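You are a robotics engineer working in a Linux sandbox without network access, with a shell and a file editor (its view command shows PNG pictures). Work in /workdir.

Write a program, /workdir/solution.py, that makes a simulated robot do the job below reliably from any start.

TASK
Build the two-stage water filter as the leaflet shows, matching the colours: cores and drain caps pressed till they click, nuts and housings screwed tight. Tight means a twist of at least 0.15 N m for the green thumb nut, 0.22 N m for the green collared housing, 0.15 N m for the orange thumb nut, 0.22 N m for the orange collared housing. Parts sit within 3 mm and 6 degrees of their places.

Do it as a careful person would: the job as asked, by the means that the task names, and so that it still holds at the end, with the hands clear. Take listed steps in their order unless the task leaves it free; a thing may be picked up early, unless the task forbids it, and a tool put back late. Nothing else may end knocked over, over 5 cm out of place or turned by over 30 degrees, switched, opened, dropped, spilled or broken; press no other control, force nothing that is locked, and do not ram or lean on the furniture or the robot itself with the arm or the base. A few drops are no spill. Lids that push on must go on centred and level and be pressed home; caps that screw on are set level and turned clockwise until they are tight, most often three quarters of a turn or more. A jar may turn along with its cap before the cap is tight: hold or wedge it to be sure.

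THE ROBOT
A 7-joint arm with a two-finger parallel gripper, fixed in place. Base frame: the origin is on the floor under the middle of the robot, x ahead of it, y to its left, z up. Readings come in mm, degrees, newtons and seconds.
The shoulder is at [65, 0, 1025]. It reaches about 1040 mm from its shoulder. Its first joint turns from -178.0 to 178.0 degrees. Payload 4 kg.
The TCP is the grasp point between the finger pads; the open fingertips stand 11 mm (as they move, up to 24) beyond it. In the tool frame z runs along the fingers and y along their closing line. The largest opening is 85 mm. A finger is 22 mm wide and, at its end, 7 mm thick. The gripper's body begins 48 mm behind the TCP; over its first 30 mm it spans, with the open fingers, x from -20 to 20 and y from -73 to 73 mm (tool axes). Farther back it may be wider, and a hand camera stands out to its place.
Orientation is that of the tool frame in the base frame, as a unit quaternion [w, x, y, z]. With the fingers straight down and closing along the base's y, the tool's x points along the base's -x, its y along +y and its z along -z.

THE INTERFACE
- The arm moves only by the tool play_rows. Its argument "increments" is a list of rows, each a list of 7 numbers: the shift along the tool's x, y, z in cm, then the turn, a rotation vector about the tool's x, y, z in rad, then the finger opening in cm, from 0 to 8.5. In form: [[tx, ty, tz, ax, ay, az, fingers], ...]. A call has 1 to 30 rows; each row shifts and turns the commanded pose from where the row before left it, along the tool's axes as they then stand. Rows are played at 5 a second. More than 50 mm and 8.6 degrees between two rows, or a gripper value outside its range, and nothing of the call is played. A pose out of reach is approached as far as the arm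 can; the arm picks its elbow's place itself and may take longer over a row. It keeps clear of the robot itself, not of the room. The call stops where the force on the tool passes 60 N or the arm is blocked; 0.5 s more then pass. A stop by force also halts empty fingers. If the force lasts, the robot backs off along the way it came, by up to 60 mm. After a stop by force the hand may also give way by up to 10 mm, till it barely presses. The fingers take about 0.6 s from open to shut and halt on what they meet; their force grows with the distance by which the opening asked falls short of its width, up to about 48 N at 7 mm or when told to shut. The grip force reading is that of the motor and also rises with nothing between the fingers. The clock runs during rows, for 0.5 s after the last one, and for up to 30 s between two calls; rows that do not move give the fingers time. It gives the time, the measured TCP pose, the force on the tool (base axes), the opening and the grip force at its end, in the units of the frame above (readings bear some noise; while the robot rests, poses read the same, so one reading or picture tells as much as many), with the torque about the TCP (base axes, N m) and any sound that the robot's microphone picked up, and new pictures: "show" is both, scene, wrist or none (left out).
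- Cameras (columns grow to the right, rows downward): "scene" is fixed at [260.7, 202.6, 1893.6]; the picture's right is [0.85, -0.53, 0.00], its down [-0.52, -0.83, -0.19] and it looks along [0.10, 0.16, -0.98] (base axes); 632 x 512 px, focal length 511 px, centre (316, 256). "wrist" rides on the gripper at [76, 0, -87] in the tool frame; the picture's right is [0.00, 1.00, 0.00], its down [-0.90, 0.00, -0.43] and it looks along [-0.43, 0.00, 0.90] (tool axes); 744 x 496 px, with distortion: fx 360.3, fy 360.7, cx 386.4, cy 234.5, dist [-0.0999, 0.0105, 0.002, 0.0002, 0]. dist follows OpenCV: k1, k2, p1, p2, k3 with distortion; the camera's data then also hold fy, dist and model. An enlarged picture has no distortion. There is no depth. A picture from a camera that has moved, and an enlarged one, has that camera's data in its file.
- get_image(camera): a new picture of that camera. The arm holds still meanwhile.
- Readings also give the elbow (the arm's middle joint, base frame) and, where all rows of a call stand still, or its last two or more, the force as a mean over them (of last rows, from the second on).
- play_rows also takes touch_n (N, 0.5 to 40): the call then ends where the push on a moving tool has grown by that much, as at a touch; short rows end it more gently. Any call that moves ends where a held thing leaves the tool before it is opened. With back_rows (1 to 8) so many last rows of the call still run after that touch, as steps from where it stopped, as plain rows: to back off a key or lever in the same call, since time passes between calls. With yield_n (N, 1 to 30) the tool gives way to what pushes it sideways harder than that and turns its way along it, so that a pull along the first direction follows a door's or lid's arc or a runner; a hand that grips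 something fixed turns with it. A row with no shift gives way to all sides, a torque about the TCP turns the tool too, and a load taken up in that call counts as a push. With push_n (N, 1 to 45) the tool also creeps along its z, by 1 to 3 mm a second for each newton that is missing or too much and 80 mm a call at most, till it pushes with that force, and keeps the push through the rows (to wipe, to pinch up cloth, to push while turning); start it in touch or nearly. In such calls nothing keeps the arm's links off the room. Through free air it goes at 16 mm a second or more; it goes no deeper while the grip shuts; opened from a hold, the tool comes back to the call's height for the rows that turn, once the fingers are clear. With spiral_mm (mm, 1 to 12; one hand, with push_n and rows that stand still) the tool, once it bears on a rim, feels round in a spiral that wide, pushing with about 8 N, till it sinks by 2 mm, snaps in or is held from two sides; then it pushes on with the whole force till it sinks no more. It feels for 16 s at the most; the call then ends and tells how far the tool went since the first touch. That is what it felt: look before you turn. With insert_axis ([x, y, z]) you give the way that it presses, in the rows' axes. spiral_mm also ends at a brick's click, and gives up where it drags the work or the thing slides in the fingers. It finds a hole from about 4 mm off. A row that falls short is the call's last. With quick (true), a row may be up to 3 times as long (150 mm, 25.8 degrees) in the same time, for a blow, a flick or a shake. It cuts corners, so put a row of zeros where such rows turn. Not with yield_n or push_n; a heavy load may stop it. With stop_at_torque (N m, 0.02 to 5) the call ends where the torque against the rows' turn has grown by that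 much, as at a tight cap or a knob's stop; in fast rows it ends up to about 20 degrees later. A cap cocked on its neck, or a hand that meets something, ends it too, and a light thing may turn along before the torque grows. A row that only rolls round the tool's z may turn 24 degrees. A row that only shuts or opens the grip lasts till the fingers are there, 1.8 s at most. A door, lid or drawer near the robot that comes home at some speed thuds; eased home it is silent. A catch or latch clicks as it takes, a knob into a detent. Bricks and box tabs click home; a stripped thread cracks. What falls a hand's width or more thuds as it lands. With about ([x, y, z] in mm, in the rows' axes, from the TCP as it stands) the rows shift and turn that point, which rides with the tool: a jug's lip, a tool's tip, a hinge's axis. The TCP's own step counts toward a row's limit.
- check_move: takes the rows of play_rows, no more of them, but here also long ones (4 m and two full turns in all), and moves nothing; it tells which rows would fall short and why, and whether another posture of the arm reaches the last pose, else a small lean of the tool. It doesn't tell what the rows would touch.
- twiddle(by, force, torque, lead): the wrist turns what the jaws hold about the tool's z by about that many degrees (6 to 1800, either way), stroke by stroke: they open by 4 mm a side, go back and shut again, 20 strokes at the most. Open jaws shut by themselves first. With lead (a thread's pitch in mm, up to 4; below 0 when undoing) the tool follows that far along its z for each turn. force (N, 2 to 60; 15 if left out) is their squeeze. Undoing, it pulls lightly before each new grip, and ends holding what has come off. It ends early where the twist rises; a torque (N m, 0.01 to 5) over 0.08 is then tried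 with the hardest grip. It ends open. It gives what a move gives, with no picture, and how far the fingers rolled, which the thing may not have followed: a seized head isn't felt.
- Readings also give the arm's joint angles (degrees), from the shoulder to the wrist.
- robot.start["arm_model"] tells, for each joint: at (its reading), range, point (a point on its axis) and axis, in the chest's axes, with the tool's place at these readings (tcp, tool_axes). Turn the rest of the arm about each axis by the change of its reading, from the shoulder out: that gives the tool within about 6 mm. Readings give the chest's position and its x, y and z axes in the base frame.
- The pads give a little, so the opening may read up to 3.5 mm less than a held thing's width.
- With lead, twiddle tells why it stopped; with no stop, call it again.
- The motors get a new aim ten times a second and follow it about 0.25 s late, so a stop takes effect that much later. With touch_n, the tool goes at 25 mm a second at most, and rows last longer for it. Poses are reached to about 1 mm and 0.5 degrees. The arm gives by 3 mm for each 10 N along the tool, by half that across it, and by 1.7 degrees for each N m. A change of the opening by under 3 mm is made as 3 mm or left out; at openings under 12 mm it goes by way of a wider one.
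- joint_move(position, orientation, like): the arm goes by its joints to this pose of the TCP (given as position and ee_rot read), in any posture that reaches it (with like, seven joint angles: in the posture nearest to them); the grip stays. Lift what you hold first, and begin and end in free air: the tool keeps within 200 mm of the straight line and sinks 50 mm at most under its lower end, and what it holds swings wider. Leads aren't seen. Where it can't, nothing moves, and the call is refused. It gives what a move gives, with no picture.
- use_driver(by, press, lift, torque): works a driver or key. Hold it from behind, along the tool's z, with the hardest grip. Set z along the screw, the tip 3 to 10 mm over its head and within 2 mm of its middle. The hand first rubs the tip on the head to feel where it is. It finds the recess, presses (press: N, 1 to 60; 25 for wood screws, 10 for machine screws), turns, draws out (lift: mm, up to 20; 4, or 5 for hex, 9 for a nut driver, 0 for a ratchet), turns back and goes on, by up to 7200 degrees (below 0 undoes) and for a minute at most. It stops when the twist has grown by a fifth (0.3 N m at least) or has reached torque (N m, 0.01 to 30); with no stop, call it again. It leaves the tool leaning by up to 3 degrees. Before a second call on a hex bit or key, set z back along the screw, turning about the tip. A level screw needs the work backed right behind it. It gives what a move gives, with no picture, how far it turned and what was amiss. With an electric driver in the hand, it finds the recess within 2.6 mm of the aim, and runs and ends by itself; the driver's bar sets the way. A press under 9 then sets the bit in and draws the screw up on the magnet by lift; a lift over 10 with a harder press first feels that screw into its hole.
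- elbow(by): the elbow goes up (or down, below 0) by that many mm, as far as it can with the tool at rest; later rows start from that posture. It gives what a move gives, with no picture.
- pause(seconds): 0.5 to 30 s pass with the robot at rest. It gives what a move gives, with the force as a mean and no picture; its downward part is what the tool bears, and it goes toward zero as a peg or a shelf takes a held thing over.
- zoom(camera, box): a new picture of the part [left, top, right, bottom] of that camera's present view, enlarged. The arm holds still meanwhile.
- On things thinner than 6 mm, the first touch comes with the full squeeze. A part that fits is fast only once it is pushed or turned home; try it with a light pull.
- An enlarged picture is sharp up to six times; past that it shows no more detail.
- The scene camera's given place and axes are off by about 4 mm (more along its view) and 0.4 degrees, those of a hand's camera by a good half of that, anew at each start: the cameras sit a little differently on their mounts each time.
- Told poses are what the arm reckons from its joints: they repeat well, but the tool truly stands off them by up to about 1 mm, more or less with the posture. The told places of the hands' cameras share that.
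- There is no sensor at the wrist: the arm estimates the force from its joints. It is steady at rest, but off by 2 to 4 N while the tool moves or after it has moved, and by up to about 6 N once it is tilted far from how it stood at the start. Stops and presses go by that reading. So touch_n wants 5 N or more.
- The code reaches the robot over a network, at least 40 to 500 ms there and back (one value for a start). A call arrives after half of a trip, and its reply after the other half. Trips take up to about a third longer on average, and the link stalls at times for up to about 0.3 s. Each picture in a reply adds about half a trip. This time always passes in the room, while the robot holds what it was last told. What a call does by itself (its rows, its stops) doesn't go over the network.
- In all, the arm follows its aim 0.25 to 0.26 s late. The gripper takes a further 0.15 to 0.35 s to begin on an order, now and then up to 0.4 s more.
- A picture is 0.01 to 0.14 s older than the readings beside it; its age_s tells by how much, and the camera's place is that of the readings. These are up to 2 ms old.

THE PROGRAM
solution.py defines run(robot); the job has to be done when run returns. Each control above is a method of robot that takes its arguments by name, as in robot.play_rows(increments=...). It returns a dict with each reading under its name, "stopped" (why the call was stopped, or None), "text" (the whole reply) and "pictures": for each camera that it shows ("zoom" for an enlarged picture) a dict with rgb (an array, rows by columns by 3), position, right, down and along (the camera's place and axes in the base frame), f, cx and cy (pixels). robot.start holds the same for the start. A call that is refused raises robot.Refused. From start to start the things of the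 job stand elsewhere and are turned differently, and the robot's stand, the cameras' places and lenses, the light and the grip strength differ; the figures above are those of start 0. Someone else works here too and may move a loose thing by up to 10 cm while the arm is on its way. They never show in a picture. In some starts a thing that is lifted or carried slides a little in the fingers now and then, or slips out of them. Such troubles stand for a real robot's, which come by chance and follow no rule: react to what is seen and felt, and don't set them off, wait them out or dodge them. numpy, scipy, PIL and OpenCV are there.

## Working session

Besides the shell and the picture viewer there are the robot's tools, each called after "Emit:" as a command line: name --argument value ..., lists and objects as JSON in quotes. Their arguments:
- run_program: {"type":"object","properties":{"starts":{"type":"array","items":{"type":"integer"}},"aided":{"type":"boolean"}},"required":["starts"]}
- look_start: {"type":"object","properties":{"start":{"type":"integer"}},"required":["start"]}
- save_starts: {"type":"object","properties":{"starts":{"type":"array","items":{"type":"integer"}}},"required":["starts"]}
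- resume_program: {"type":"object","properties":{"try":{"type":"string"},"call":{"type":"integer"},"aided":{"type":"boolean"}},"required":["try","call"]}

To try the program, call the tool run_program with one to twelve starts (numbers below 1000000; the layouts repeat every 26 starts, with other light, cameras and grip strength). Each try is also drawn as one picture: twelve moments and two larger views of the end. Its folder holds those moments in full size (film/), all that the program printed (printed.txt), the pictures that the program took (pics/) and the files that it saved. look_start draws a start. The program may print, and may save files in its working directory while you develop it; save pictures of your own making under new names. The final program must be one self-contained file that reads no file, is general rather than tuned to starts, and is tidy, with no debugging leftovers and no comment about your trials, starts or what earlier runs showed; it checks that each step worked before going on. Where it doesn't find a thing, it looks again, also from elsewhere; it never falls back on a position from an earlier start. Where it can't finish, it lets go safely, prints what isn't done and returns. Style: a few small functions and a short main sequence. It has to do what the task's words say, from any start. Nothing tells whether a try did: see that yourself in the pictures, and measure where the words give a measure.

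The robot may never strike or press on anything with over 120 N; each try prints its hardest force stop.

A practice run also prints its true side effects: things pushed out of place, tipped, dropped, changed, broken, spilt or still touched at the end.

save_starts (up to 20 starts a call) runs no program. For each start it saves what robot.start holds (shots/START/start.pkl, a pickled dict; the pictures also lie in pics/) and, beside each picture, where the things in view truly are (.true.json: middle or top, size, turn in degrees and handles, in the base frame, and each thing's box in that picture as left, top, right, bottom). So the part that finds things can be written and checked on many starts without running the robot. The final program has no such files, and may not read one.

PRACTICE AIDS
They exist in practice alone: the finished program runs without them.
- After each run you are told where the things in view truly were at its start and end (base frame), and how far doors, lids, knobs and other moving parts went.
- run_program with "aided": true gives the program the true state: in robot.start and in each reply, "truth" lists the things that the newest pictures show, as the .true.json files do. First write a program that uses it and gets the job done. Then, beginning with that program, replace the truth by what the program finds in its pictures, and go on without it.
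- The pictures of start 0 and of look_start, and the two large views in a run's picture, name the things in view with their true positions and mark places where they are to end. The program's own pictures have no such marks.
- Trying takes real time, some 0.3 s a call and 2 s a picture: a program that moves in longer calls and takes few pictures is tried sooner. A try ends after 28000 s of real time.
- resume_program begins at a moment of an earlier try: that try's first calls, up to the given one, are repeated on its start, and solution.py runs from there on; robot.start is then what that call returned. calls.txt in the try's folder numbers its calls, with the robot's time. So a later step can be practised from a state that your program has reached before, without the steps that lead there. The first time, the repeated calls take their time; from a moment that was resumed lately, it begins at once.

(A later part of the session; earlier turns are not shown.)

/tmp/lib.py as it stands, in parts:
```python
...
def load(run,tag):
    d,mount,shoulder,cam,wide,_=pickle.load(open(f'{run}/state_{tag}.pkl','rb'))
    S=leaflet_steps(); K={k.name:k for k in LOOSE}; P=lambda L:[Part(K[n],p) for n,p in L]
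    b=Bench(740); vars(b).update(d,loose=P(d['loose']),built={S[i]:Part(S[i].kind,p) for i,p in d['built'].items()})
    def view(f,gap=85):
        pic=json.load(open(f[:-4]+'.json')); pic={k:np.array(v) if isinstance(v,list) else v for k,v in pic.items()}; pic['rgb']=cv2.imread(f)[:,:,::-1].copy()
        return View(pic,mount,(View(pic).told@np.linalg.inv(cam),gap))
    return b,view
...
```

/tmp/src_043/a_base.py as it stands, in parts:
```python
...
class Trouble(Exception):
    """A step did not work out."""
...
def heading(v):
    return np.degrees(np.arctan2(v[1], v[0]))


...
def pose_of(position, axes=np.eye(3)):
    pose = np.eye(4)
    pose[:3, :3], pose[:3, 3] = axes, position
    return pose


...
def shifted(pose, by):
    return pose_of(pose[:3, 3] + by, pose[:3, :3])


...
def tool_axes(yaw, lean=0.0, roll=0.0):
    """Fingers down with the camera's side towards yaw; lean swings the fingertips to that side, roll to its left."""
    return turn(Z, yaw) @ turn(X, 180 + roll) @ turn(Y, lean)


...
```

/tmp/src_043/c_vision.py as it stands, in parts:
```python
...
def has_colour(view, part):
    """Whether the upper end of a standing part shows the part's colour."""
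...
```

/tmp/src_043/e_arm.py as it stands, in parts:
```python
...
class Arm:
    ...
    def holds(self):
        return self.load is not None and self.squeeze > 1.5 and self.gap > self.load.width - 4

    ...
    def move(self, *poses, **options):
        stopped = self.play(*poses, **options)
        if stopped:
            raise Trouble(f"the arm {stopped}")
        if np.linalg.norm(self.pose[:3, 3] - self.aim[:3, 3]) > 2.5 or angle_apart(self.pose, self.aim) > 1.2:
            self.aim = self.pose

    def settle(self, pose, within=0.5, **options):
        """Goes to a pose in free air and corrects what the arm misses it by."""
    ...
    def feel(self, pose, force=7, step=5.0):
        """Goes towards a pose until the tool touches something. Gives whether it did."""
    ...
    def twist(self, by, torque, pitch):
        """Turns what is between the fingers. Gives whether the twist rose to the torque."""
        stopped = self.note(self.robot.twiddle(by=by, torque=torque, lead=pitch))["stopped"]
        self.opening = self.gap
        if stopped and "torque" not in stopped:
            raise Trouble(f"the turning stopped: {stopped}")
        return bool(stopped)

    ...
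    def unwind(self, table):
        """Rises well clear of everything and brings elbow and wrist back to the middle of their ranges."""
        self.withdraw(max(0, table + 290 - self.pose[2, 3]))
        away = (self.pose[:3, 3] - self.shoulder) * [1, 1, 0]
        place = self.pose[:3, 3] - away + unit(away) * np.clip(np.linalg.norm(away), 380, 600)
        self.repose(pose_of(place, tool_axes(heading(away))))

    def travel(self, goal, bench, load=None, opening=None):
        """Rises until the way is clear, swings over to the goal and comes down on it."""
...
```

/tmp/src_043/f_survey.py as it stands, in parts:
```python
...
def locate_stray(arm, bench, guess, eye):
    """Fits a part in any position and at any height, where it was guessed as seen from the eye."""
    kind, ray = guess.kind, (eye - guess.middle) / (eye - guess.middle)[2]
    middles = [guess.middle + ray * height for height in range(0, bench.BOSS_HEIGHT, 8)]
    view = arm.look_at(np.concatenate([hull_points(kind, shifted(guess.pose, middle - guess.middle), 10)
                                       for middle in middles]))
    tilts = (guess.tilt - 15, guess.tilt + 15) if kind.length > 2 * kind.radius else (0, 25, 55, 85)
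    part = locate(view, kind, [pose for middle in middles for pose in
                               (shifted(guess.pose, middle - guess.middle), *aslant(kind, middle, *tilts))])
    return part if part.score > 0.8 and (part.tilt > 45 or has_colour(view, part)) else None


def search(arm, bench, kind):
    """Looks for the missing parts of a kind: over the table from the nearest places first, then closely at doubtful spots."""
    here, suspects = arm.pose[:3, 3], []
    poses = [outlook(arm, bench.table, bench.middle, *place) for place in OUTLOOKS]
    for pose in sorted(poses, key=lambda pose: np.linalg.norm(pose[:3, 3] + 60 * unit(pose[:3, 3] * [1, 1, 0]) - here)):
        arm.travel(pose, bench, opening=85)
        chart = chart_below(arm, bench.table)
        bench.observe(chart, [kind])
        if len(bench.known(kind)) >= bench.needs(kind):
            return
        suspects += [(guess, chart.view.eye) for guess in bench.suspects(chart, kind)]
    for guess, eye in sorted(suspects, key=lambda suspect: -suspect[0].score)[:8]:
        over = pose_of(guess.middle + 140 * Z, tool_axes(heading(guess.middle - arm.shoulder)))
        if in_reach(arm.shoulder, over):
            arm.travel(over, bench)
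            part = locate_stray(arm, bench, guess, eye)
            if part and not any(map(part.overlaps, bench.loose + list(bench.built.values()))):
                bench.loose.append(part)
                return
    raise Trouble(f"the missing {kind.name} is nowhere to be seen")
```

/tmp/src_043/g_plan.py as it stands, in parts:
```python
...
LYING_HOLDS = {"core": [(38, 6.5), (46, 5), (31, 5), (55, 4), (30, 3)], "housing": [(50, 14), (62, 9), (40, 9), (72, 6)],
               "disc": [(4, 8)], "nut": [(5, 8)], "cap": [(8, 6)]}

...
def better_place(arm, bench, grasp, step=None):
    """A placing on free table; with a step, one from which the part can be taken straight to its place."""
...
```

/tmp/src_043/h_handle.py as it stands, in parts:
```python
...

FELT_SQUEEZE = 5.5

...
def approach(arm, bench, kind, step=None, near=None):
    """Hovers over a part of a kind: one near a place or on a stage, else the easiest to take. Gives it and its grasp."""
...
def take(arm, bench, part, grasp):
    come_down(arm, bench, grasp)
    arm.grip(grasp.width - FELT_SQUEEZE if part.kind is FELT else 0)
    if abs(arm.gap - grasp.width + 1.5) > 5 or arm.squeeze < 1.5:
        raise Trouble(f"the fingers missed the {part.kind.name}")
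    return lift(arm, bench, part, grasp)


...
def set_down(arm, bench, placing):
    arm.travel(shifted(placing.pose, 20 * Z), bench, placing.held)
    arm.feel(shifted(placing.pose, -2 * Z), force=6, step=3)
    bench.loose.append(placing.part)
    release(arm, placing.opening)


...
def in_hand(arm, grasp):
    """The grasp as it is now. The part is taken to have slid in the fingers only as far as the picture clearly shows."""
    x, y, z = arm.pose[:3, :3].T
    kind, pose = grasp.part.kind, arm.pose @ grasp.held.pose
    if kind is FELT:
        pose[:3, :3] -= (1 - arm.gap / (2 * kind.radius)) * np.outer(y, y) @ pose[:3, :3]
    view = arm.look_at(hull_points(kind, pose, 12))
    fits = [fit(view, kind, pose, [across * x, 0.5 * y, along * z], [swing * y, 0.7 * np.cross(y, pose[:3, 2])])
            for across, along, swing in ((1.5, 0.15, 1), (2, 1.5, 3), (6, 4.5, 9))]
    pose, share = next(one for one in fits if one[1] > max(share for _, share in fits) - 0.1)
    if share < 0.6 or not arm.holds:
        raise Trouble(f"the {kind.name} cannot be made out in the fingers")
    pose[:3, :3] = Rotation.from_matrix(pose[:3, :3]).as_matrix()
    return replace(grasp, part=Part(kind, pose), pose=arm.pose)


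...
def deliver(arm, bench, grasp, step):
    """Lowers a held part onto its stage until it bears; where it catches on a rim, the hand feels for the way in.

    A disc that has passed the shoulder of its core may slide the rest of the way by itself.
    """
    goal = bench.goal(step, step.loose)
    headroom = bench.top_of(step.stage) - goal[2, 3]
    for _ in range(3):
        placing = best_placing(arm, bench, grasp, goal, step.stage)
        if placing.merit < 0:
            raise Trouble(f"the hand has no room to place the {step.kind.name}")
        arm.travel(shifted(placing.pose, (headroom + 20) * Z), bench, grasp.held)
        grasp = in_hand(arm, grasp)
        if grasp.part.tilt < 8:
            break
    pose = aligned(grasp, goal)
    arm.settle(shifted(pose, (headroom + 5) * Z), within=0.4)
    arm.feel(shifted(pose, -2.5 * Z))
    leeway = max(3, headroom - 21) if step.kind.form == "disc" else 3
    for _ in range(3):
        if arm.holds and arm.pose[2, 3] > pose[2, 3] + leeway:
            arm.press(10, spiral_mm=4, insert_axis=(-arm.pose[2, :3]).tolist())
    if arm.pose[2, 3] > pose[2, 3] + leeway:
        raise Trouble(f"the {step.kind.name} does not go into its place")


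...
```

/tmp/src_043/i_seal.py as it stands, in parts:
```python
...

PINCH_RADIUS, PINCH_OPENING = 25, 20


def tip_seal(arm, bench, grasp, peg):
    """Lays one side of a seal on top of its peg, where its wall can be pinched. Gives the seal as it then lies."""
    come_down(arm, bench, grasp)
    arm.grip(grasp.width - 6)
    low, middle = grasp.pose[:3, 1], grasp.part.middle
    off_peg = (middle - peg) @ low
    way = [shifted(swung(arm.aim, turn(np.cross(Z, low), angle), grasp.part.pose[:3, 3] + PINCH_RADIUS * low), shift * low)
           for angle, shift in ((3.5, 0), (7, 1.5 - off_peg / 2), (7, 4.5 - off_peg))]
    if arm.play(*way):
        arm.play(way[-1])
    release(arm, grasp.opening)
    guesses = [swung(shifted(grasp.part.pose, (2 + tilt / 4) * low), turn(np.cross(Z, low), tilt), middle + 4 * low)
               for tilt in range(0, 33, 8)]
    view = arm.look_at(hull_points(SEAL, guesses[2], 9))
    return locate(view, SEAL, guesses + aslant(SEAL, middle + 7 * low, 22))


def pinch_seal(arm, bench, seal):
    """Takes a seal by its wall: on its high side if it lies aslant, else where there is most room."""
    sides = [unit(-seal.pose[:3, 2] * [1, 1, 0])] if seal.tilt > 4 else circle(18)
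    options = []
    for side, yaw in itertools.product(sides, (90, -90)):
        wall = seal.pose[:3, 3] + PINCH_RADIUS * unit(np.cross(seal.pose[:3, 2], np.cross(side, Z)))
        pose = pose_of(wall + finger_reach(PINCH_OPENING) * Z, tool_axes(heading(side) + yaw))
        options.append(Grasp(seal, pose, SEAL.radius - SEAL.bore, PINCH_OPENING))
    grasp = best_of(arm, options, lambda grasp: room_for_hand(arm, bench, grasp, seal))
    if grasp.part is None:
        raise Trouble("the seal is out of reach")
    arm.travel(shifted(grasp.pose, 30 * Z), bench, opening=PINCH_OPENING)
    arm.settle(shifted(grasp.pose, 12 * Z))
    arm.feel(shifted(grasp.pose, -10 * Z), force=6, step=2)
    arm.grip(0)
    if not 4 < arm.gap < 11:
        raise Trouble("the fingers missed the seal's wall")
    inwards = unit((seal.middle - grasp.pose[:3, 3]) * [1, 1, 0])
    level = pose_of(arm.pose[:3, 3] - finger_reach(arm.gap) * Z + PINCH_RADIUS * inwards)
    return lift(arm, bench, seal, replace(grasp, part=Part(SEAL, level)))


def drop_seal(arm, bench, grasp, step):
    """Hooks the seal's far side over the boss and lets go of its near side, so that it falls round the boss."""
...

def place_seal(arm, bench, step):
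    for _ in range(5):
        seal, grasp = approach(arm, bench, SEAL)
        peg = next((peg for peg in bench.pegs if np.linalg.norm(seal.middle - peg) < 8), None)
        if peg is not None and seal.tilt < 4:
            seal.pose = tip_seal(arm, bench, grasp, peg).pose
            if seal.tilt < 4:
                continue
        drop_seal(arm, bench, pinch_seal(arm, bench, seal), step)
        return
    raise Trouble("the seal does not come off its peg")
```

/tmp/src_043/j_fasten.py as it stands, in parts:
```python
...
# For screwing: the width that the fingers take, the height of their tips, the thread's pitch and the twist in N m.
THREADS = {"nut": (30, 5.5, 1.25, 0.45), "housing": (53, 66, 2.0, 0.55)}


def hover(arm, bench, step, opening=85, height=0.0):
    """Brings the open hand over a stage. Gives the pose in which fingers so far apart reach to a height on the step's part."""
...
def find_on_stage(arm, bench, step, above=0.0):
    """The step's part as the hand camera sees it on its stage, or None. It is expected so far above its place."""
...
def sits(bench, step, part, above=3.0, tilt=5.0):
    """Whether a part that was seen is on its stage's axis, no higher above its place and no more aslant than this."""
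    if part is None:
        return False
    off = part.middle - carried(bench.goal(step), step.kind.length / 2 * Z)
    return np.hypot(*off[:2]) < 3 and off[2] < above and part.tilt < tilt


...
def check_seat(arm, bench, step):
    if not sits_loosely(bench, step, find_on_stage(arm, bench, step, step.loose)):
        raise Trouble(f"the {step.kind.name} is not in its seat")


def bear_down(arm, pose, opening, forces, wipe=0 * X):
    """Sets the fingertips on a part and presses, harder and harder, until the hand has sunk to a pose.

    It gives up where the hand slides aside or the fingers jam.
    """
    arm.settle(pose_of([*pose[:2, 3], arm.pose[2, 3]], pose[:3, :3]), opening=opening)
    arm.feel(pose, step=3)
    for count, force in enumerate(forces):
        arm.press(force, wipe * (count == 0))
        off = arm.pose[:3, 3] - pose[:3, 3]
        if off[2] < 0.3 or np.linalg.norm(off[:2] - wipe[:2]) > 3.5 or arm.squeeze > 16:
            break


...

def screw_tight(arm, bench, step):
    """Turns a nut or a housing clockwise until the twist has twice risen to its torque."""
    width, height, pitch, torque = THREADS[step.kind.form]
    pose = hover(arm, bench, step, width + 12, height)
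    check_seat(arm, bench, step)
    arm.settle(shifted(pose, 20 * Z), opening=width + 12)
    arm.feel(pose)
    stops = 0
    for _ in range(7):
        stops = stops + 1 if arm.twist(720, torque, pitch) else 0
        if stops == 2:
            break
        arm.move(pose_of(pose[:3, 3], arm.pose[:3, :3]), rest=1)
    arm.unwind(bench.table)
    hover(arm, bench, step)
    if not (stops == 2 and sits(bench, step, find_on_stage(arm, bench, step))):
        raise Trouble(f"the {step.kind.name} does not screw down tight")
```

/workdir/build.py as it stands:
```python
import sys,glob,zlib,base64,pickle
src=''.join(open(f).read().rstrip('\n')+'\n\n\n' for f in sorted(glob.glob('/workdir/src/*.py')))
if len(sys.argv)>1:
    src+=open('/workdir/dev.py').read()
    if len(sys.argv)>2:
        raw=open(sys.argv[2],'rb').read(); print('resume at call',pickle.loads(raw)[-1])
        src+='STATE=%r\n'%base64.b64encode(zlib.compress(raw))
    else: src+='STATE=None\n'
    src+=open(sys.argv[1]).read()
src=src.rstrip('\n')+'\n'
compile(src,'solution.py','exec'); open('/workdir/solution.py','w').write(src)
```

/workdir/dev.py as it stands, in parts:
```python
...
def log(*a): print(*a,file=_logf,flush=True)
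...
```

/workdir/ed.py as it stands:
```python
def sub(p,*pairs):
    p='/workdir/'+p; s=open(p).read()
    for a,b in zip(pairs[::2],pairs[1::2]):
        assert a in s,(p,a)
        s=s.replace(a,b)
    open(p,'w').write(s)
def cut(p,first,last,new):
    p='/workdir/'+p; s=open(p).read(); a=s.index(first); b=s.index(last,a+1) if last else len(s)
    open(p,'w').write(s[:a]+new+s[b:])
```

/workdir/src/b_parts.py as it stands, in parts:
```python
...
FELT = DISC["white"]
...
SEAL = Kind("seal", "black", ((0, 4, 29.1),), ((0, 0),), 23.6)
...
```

```bash
cd /workdir && python3 - <<'E'
from ed import *
sub('src/e_arm.py','self.squeeze > 1.5 and self.gap > self.load.width - 4','self.squeeze > 1.5 and self.gap > 2')
sub('src/f_survey.py','''    return part if part.score > 0.8 and (part.tilt > 45 or has_colour(view, part)) else None''',
'''    clear = part.score > 0.8 and (part.tilt > 45 or has_colour(view, part))
    return part if clear and not any(map(part.overlaps, bench.built.values())) else None''',
'bench.loose + list(bench.built.values()))):\n                bench.loose.append','bench.loose)):\n                bench.loose.append')
sub('src/g_plan.py','''"disc": [(4, 8)], "nut"''','''"seal": [(2, 4)], "disc": [(4, 8)], "nut"''')
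sub('src/h_handle.py','FELT_SQUEEZE = 5.5','SOFT_SQUEEZE = 5.5','grasp.width - FELT_SQUEEZE if part.kind is FELT else 0','grasp.width - SOFT_SQUEEZE if part.kind in (FELT, SEAL) else 0',
'if share < 0.6 or not arm.holds','if share < 0.7 or not arm.holds',
'''        if arm.holds and arm.pose[2, 3] > pose[2, 3] + leeway:
''','''        off = arm.pose[:3, 3] - pose[:3, 3]
        if arm.holds and off[2] > leeway and np.hypot(*off[:2]) < 7:
''')
sub('src/i_seal.py','def tip_seal(arm, bench, grasp, peg):','def tip_seal(arm, bench, grasp, aside):',
'''    off_peg = (middle - peg) @ low
''','''    off_peg = next(((middle - peg) @ low for peg in bench.pegs if np.linalg.norm(middle - peg) < 8), 0)
''','(7, 4.5 - off_peg)','(7, aside - off_peg)','if not 4 < arm.gap < 11','if not 2.5 < arm.gap < 11')
cut('src/i_seal.py','def place_seal',None,'''def place_seal(arm, bench, step):
    """A seal that lies flat on its peg is first tipped; one that stands too steeply is first laid flat on the table."""
    for tries in range(6):
        seal, grasp = approach(arm, bench, SEAL)
        if seal.tilt > STEEP and grasp.merit > 0:
            set_down(arm, bench, better_place(arm, bench, take(arm, bench, seal, grasp)))
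            continue
        if seal.tilt < 4 and abs(seal.pose[2, 3] - bench.table - bench.PEG_HEIGHT) < 4:
            seal.pose = tip_seal(arm, bench, grasp, 4.5 + 1.5 * tries).pose
            if not 4 < seal.tilt < STEEP:
                continue
        drop_seal(arm, bench, pinch_seal(arm, bench, seal), step)
        return
    raise Trouble("the seal cannot be brought into a position to be pinched")
''')
sub('src/i_seal.py','PINCH_RADIUS, PINCH_OPENING = 25, 20\n','PINCH_RADIUS, PINCH_OPENING = 25, 20\nSTEEP = 20\n')
cut('src/j_fasten.py','def screw_tight',None,'''def screw_tight(arm, bench, step):
    """Turns a nut or a housing clockwise until the twist has twice risen to its torque."""
    width, height, pitch, torque = THREADS[step.kind.form]
    stops = 0
    for turns in range(7):
        if turns == 0 or abs(arm.joints[2]) > 25:
            if turns:
                arm.unwind(bench.table)
            pose = hover(arm, bench, step, width + 12, height)
            check_seat(arm, bench, step)
            arm.settle(shifted(pose, 20 * Z), opening=width + 12)
            arm.feel(pose)
        else:
            arm.move(pose_of(pose[:3, 3], arm.pose[:3, :3]), rest=1)
        stops = stops + 1 if arm.twist(720, torque, pitch) else 0
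        if stops == 2:
            break
    arm.unwind(bench.table)
    hover(arm, bench, step)
    if not (stops == 2 and sits(bench, step, find_on_stage(arm, bench, step))):
        raise Trouble(f"the {step.kind.name} does not screw down tight")
''')
E
grep -h " twid " runs/043_*/log.txt runs/036_*/log.txt | sed -E 's/.* q \[([^]]*)\].*/\1/' | awk '{a=$3<0?-$3:$3; b=int(a/10)*10; c[b]++} END{for(k in c) print k,c[k]}' | sort -n | tr '\n' ';'; grep -B3 -A8 "grip shut on nothing" runs/043_start53/log.txt | grep -E "twid|play" | sed -E 's/ +/ /g' | cut -c1-190
```

```text
0 67;10 30;20 73;30 99;40 32;50 2;80 1; 478 twid 0 {'by': 720, 'torque': 0.55, 'lead': 2.0} t 1310.0 [411.5, 344.9, 868.3] F [0.2, -1.8, 1.1] gap 66.4 0.1 q [ 66 38 36 93 -27 57 -151] 
 479 play 2 t 1310.9 [411.0, 344.1, 871.4] F [-2.0, -0.8, -0.2] gap 66.4 0.0 q [ 67 38 37 93 -27 57 -151] 
 480 twid 0 {'by': 720, 'torque': 0.55, 'lead': 2.0} t 1374.4 [373.1, 344.6, 856.5] F [0.3, -1.8, 1.5] gap 0.0 31.0 q [ 92 59 84 102 -62 77 4] the grip shut on nothing 
 481 play 2 t 1375.4 [373.1, 344.6, 856.5] F [0.4, -2.1, 1.4] gap 0.0 30.3 q [ 92 59 84 102 -62 77 4] 
 482 play 2 t 1376.8 [373.1, 344.6, 856.5] F [0.6, -2.1, 1.4] gap 10.0 0.0 q [ 92 59 84 102 -62 77 4] 
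 483 play 4 t 1378.1 [371.9, 344.2, 926.7] F [-0.2, -0.7, 0.3] gap 10.0 0.0 q [ 93 54 89 97 -55 84 0] 
 484 play 6 t 1379.9 [372.5, 344.0, 1029.4] F [0.1, 0.3, 0.3] gap 10.0 0.0 q [ 94 47 94 85 -48 95 -7] 
 486 play 16 t 1389.7 [411.2, 344.6, 936.8] F [0.8, -1.0, -0.8] gap 85.2 0.0 q [ 34 31 -17 86 10 64 67] 
```

```bash
cd /workdir && python3 - <<'E'
import glob,re,numpy as np
rows=[]
for r in sorted(glob.glob('runs/043_*')+glob.glob('runs/036_*')+glob.glob('runs/031_*')):
    L=[l for l in open(r+'/log.txt') if re.match(r'\s+\d+ (play|twid|join)',l)]
    P=lambda l:(np.array(re.search(r' t [\d.]+ \[([^\]]*)\]',l)[1].split(','),float),np.array(re.search(r' q \[([^\]]*)\]',l)[1].split(),float),float(re.search(r' t ([\d.]+)',l)[1]))
    n=0
    for a,b in zip(L,L[1:]):
        if ' twid ' in b:
            n=1 if 'touch_n' in a else n+1
            (p,q,t),(p2,q2,t2)=P(a),P(b); rows.append((n,'0.55' in b,q[2],q[6],q2[2],q2[6],np.hypot(*(p2-p)[:2]),t2-t,'torque' in b.split(']')[-1]))
R=np.array(rows,float); np.set_printoptions(suppress=True,precision=1,linewidth=200)
for h in (0,1):
  for n in range(1,7):
    S=R[(R[:,0]==n)&(R[:,1]==h)]
    if len(S): print('housing' if h else 'nut',n,len(S),'q3 start',np.percentile(S[:,2],[0,50,100]),'q7 start',np.percentile(S[:,3],[0,50,100]),'q3 end',np.percentile(S[:,4],[0,50,100]),'q7 end',np.percentile(S[:,5],[0,50,100]),'drift',np.percentile(S[:,6],[50,100]),'t',np.median(S[:,7]).round(),'stopped',S[:,8].mean().round(2))
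print(R[np.argsort(-R[:,6])[:6]])
E
grep -A1 " twid " runs/043_start53/log.txt | grep -v -E "twid|^--" | sed -n '1,12p' | cut -c1-260
```

```text
nut 1 54 q3 start [-18.  -2.  25.] q7 start [-60.   5.  41.] q3 end [-5. 36. 54.] q7 end [-174.  -153.5  -28. ] drift [1.2 2.1] t 50.0 stopped 0.0
nut 2 54 q3 start [-5. 36. 56.] q7 start [-174.  -153.5  -28. ] q3 end [-2. 34. 51.] q7 end [-176.  -154.5  -28. ] drift [1.2 2.7] t 59.0 stopped 0.0
nut 3 54 q3 start [-2. 34. 53.] q7 start [-176. -155.  -28.] q3 end [-1.  33.5 50. ] q7 end [-176. -154.  -28.] drift [1.2 2.1] t 59.0 stopped 0.04
nut 4 54 q3 start [-1. 34. 52.] q7 start [-175. -155.  -28.] q3 end [-20.    0.5  35. ] q7 end [-147.  -36.   29.] drift [1.1 2.4] t 24.0 stopped 1.0
nut 5 52 q3 start [-20.    0.5  35. ] q7 start [-147.   -35.5   29. ] q3 end [-19.   2.  37.] q7 end [-152.   -38.5   27. ] drift [1.  1.8] t 12.0 stopped 1.0
housing 1 55 q3 start [-32.  -3.  21.] q7 start [-55.  -5.  66.] q3 end [-8. 37. 48.] q7 end [-171. -158.    8.] drift [1.2 2.4] t 50.0 stopped 0.02
housing 2 55 q3 start [-8. 37. 48.] q7 start [-171. -158.    8.] q3 end [-12.  22.  84.] q7 end [-164. -111.    6.] drift [ 1.1 37.9] t 40.0 stopped 0.96
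housing 3 53 q3 start [-12.  22.  38.] q7 start [-164. -111.   -9.] q3 end [-13.  22.  38.] q7 end [-163. -112.   -8.] drift [0.7 1.7] t 12.0 stopped 0.98
housing 4 1 q3 start [38. 38. 38.] q7 start [-163. -163. -163.] q3 end [14. 14. 14.] q7 end [-84. -84. -84.] drift [1. 1.] t 24.0 stopped 1.0
housing 5 1 q3 start [14. 14. 14.] q7 start [-84. -84. -84.] q3 end [15. 15. 15.] q7 end [-86. -86. -86.] drift [1.4 1.4] t 12.0 stopped 1.0
[[   2.     1.    37.  -151.    84.     4.    37.9   63.5    0. ]
 [   2.     1.    34.  -161.    21.  -118.     3.2   40.3    1. ]
 [   2.     0.    13.   -67.    10.   -67.     2.7   60.5    0. ]
 [   1.     1.     9.    10.    44.  -146.     2.4   50.     0. ]
 [   4.     0.    26.  -131.    -3.   -36.     2.4   25.2    1. ]
 [   2.     0.    39.  -169.    37.  -170.     2.2   60.5    0. ]]
          | fingers rolled: 720.0 | strokes: 5
          | fingers rolled: 720.0 | strokes: 5
          | fingers rolled: 720.0 | strokes: 5
          | fingers rolled: 77.0 | strokes: 3 | stopped: the twist at the wrist rose to the torque asked for
          | fingers rolled: 1.0 | strokes: 2 | stopped: the twist at the wrist rose to the torque asked for
          | fingers rolled: 720.0 | strokes: 5
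          | fingers rolled: 720.0 | strokes: 5
          | fingers rolled: 720.0 | strokes: 5
          | fingers rolled: 11.0 | strokes: 2 | stopped: the twist at the wrist rose to the torque asked for
          | fingers rolled: 2.0 | strokes: 2 | stopped: the twist at the wrist rose to the torque asked for
          | fingers rolled: 720.0 | strokes: 5
          | fingers rolled: 256.0 | strokes: 7 | stopped: the grip shut on nothing
```

```bash
cd /workdir && python3 - <<'E'
from ed import *
cut('src/j_fasten.py','def screw_tight',None,'''def screw_tight(arm, bench, step):
    """Turns a nut or a housing clockwise until the twist has twice risen to its torque."""
    width, height, pitch, torque = THREADS[step.kind.form]
    place = hover(arm, bench, step, width + 12, height)[:3, 3]
    check_seat(arm, bench, step)
    pose = pose_of(place, tool_axes(heading(place - arm.shoulder) + HALF_STROKE))
    arm.travel(shifted(pose, 45 * Z), bench, opening=width + 12)
    arm.settle(shifted(pose, 20 * Z))
    arm.feel(pose)
    stops = 0
    for _ in range(7):
        stops = stops + 1 if arm.twist(720, torque, pitch) else 0
        if stops == 2:
            break
        arm.move(pose_of(place, arm.pose[:3, :3]), rest=1)
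    arm.unwind(bench.table)
    hover(arm, bench, step)
    if not (stops == 2 and sits(bench, step, find_on_stage(arm, bench, step))):
        raise Trouble(f"the {step.kind.name} does not screw down tight")
''')
sub('src/j_fasten.py','''"housing": (53, 66, 2.0, 0.55)}
''','''"housing": (53, 66, 2.0, 0.55)}
HALF_STROKE = 72
''')
open('exp.py','w').write('COUNT=4\n')
E
python3 build.py exp.py runs/043_start53/state_14.pkl
```

```text
resume at call 377
```

Emit:
resume_program --try "043_start53" --call 377

```text
start 53: the program ran to its end; ended at 1553 s after 136 calls; force stops 0; side effects: none; picture: runs/044_start53/film.png
truly, at the start (base frame, mm): housing seal middle [557.0, 153.0, 760.0], turned -47.0 degrees; white felt pad middle [492.0, 379.0, 745.0], turned 146.0 degrees; black carbon disc middle [360.0, 511.0, 745.0], turned -56.0 degrees; white felt pad middle [337.0, 439.0, 745.0], turned -99.0 degrees; black carbon disc middle [282.0, 605.0, 745.0], turned 69.0 degrees; white felt pad middle [203.0, 535.0, 745.0], turned 177.0 degrees; housing seal middle [619.0, 85.0, 760.0], turned -47.0 degrees; yellow strainer disc middle [80.0, 581.0, 744.0], turned -27.0 degrees; blue softener ring middle [353.0, 164.0, 746.0], turned 92.0 degrees; blue softener ring middle [257.0, 472.0, 746.0], turned -128.0 degrees; blue softener ring middle [253.0, 366.0, 746.0], turned 3.0 degrees; yellow strainer disc middle [384.0, 245.0, 744.0], turned -1.0 degrees; green core tube middle [728.0, 227.0, 752.0], turned -44.0 degrees; green thumb nut middle [430.0, 457.0, 745.0], turned 0.0 degrees; green collared housing middle [465.0, 47.0, 768.0], turned -141.0 degrees; red drain cap middle [424.0, 186.0, 747.0], turned -37.0 degrees
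truly, at the end (base frame, mm): housing seal middle [487.0, 270.0, 786.0], turned -51.0 degrees; white felt pad middle [412.0, 345.0, 808.0], turned 146.0 degrees; black carbon disc middle [412.0, 345.0, 818.0], turned -58.0 degrees; white felt pad middle [412.0, 345.0, 828.0], turned -102.0 degrees; black carbon disc middle [412.0, 345.0, 838.0], turned 69.0 degrees; white felt pad middle [412.0, 345.0, 848.0], turned 179.0 degrees; housing seal middle [412.0, 346.0, 786.0], turned -50.0 degrees; yellow strainer disc middle [487.0, 271.0, 849.0], turned -38.0 degrees; blue softener ring middle [486.0, 270.0, 839.0], turned 91.0 degrees; blue softener ring middle [487.0, 270.0, 828.0], turned -128.0 degrees; blue softener ring middle [487.0, 271.0, 817.0], turned 5.0 degrees; yellow strainer disc middle [487.0, 269.0, 807.0], turned 2.0 degrees; green core tube middle [412.0, 345.0, 827.0], turned -178.0 degrees; green thumb nut middle [412.0, 345.0, 858.0], turned -110.0 degrees; green collared housing middle [412.0, 345.0, 837.0], turned 116.0 degrees; red drain cap middle [424.0, 186.0, 747.0], turned -37.0 degrees
```

```bash
cd /workdir && grep -E "twid|Trouble| ! " runs/044_start53/log.txt | sed -E 's/ +/ /g' | cut -c1-170; cat runs/044_start53/printed.txt | tail -5
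cat > exp.py <<'E'
_ds=do_step
def do_step(arm,bench,step):
    if step.kind is not SEAL: raise SystemExit
    _ds(arm,bench,step)
_r2=run
def run(robot):
    try: _r2(robot)
    except SystemExit: pass
STEEP=4.1
_ps=place_seal
E
cat seals.py; python3 build.py exp.py
```

```text
 399 twid 0 {'by': 720, 'torque': 0.45, 'lead': 1.25} t 793.6 [411.6, 345.0, 878.0] F [0.4, -3.4, -0.9] gap 43.6 0.0 q [ 59 36 23 92 -16 56 -94] 
 401 twid 0 {'by': 720, 'torque': 0.45, 'lead': 1.25} t 854.3 [411.6, 345.5, 879.4] F [0.5, -3.0, 0.9] gap 43.6 0.0 q [ 59 36 23 91 -16 57 -94] 
 403 twid 0 {'by': 720, 'torque': 0.45, 'lead': 1.25} t 917.3 [411.3, 345.6, 878.7] F [3.3, -2.2, 0.1] gap 42.8 0.0 q [ 60 36 25 91 -17 57 -94] 
 405 twid 0 {'by': 720, 'torque': 0.45, 'lead': 1.25} t 943.1 [412.1, 345.5, 880.5] F [-1.8, -1.6, 0.9] gap 42.8 0.1 q [ 49 35 7 90 -5 56 -29] the twist at the wrist rose
 407 twid 0 {'by': 720, 'torque': 0.45, 'lead': 1.25} t 956.4 [410.6, 345.3, 880.7] F [2.4, -2.7, -0.1] gap 43.6 0.0 q [ 51 35 11 91 -7 56 -41] the twist at the wrist ros
 437 twid 0 {'by': 720, 'torque': 0.45, 'lead': 1.25} t 1057.7 [486.7, 270.5, 878.2] F [0.8, -1.5, 1.7] gap 43.6 0.1 q [ 46 37 24 89 -17 58 -93] 
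 439 twid 0 {'by': 720, 'torque': 0.45, 'lead': 1.25} t 1118.2 [486.3, 269.9, 877.5] F [0.0, -1.0, 0.4] gap 43.6 0.0 q [ 45 36 21 90 -15 56 -95] 
 441 twid 0 {'by': 720, 'torque': 0.45, 'lead': 1.25} t 1197.2 [486.1, 270.2, 877.6] F [0.0, -1.7, 0.0] gap 42.8 0.1 q [ 42 36 15 90 -11 55 -64] the twist at the wrist ro
 443 twid 0 {'by': 720, 'torque': 0.45, 'lead': 1.25} t 1211.1 [485.4, 271.1, 880.1] F [-0.6, -0.9, 1.5] gap 44.8 0.1 q [ 45 36 20 90 -15 56 -81] the twist at the wrist r
 472 twid 0 {'by': 720, 'torque': 0.55, 'lead': 2.0} t 1323.1 [411.3, 345.5, 869.1] F [0.9, -1.6, -0.6] gap 66.0 0.1 q [ 58 36 22 92 -16 55 -94] 
 474 twid 0 {'by': 720, 'torque': 0.55, 'lead': 2.0} t 1365.2 [411.5, 345.0, 870.6] F [-0.4, -1.5, 1.8] gap 66.0 0.0 q [ 50 35 10 92 -8 54 -49] the twist at the wrist ros
 476 twid 0 {'by': 720, 'torque': 0.55, 'lead': 2.0} t 1377.9 [409.3, 345.6, 872.1] F [0.4, -1.9, 1.3] gap 66.0 0.1 q [ 50 35 10 92 -8 54 -50] the twist at the wrist rose
 505 twid 0 {'by': 720, 'torque': 0.55, 'lead': 2.0} t 1488.2 [486.4, 270.4, 869.1] F [0.4, -3.5, -0.8] gap 66.4 0.1 q [ 48 38 25 91 -18 55 -92] 
 507 twid 0 {'by': 720, 'torque': 0.55, 'lead': 2.0} t 1530.6 [486.3, 270.0, 870.7] F [0.5, -2.1, -0.4] gap 66.8 0.0 q [ 40 37 14 90 -10 55 -55] the twist at the wrist ro
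 509 twid 0 {'by': 720, 'torque': 0.55, 'lead': 2.0} t 1543.3 [485.8, 270.7, 870.4] F [0.6, -1.4, 0.1] gap 65.6 0.0 q [ 40 37 14 89 -10 56 -56] the twist at the wrist ros
import sys,re,glob
for r in sorted(glob.glob('runs/'+sys.argv[1]+'*')):
    L=open(r+'/log.txt').read().split('\n')
    out=[];on=False
    for l in L:
        if l.startswith('## step 2'): break
        if l.startswith(' ! '): out.append(l)
        if l.startswith(' > tip_seal'): out.append('T')
        if l.startswith(' > drop_seal'): out.append('\n   drop'); on=1
        if on==1 and ' loc ' in l: out.append('hand '+re.search(r'tilt (\S+)',l)[1]); on=2
        if l.startswith('   stage'):
            m=re.search(r'(\S+) *\] tilt (\S+)',l); out.append('| '+(m[1]+'/'+m[2] if m else 'None'))
        if 'push_n' in l: out.append('P'+re.search(r"push_n': (\d+)",l)[1]+':'+re.search(r'([\d.]+)\] F',l)[1]+'g'+re.search(r'gap [\d.]+ (\d+)',l)[1])
    print(r,' '.join(out)[:1100])
```

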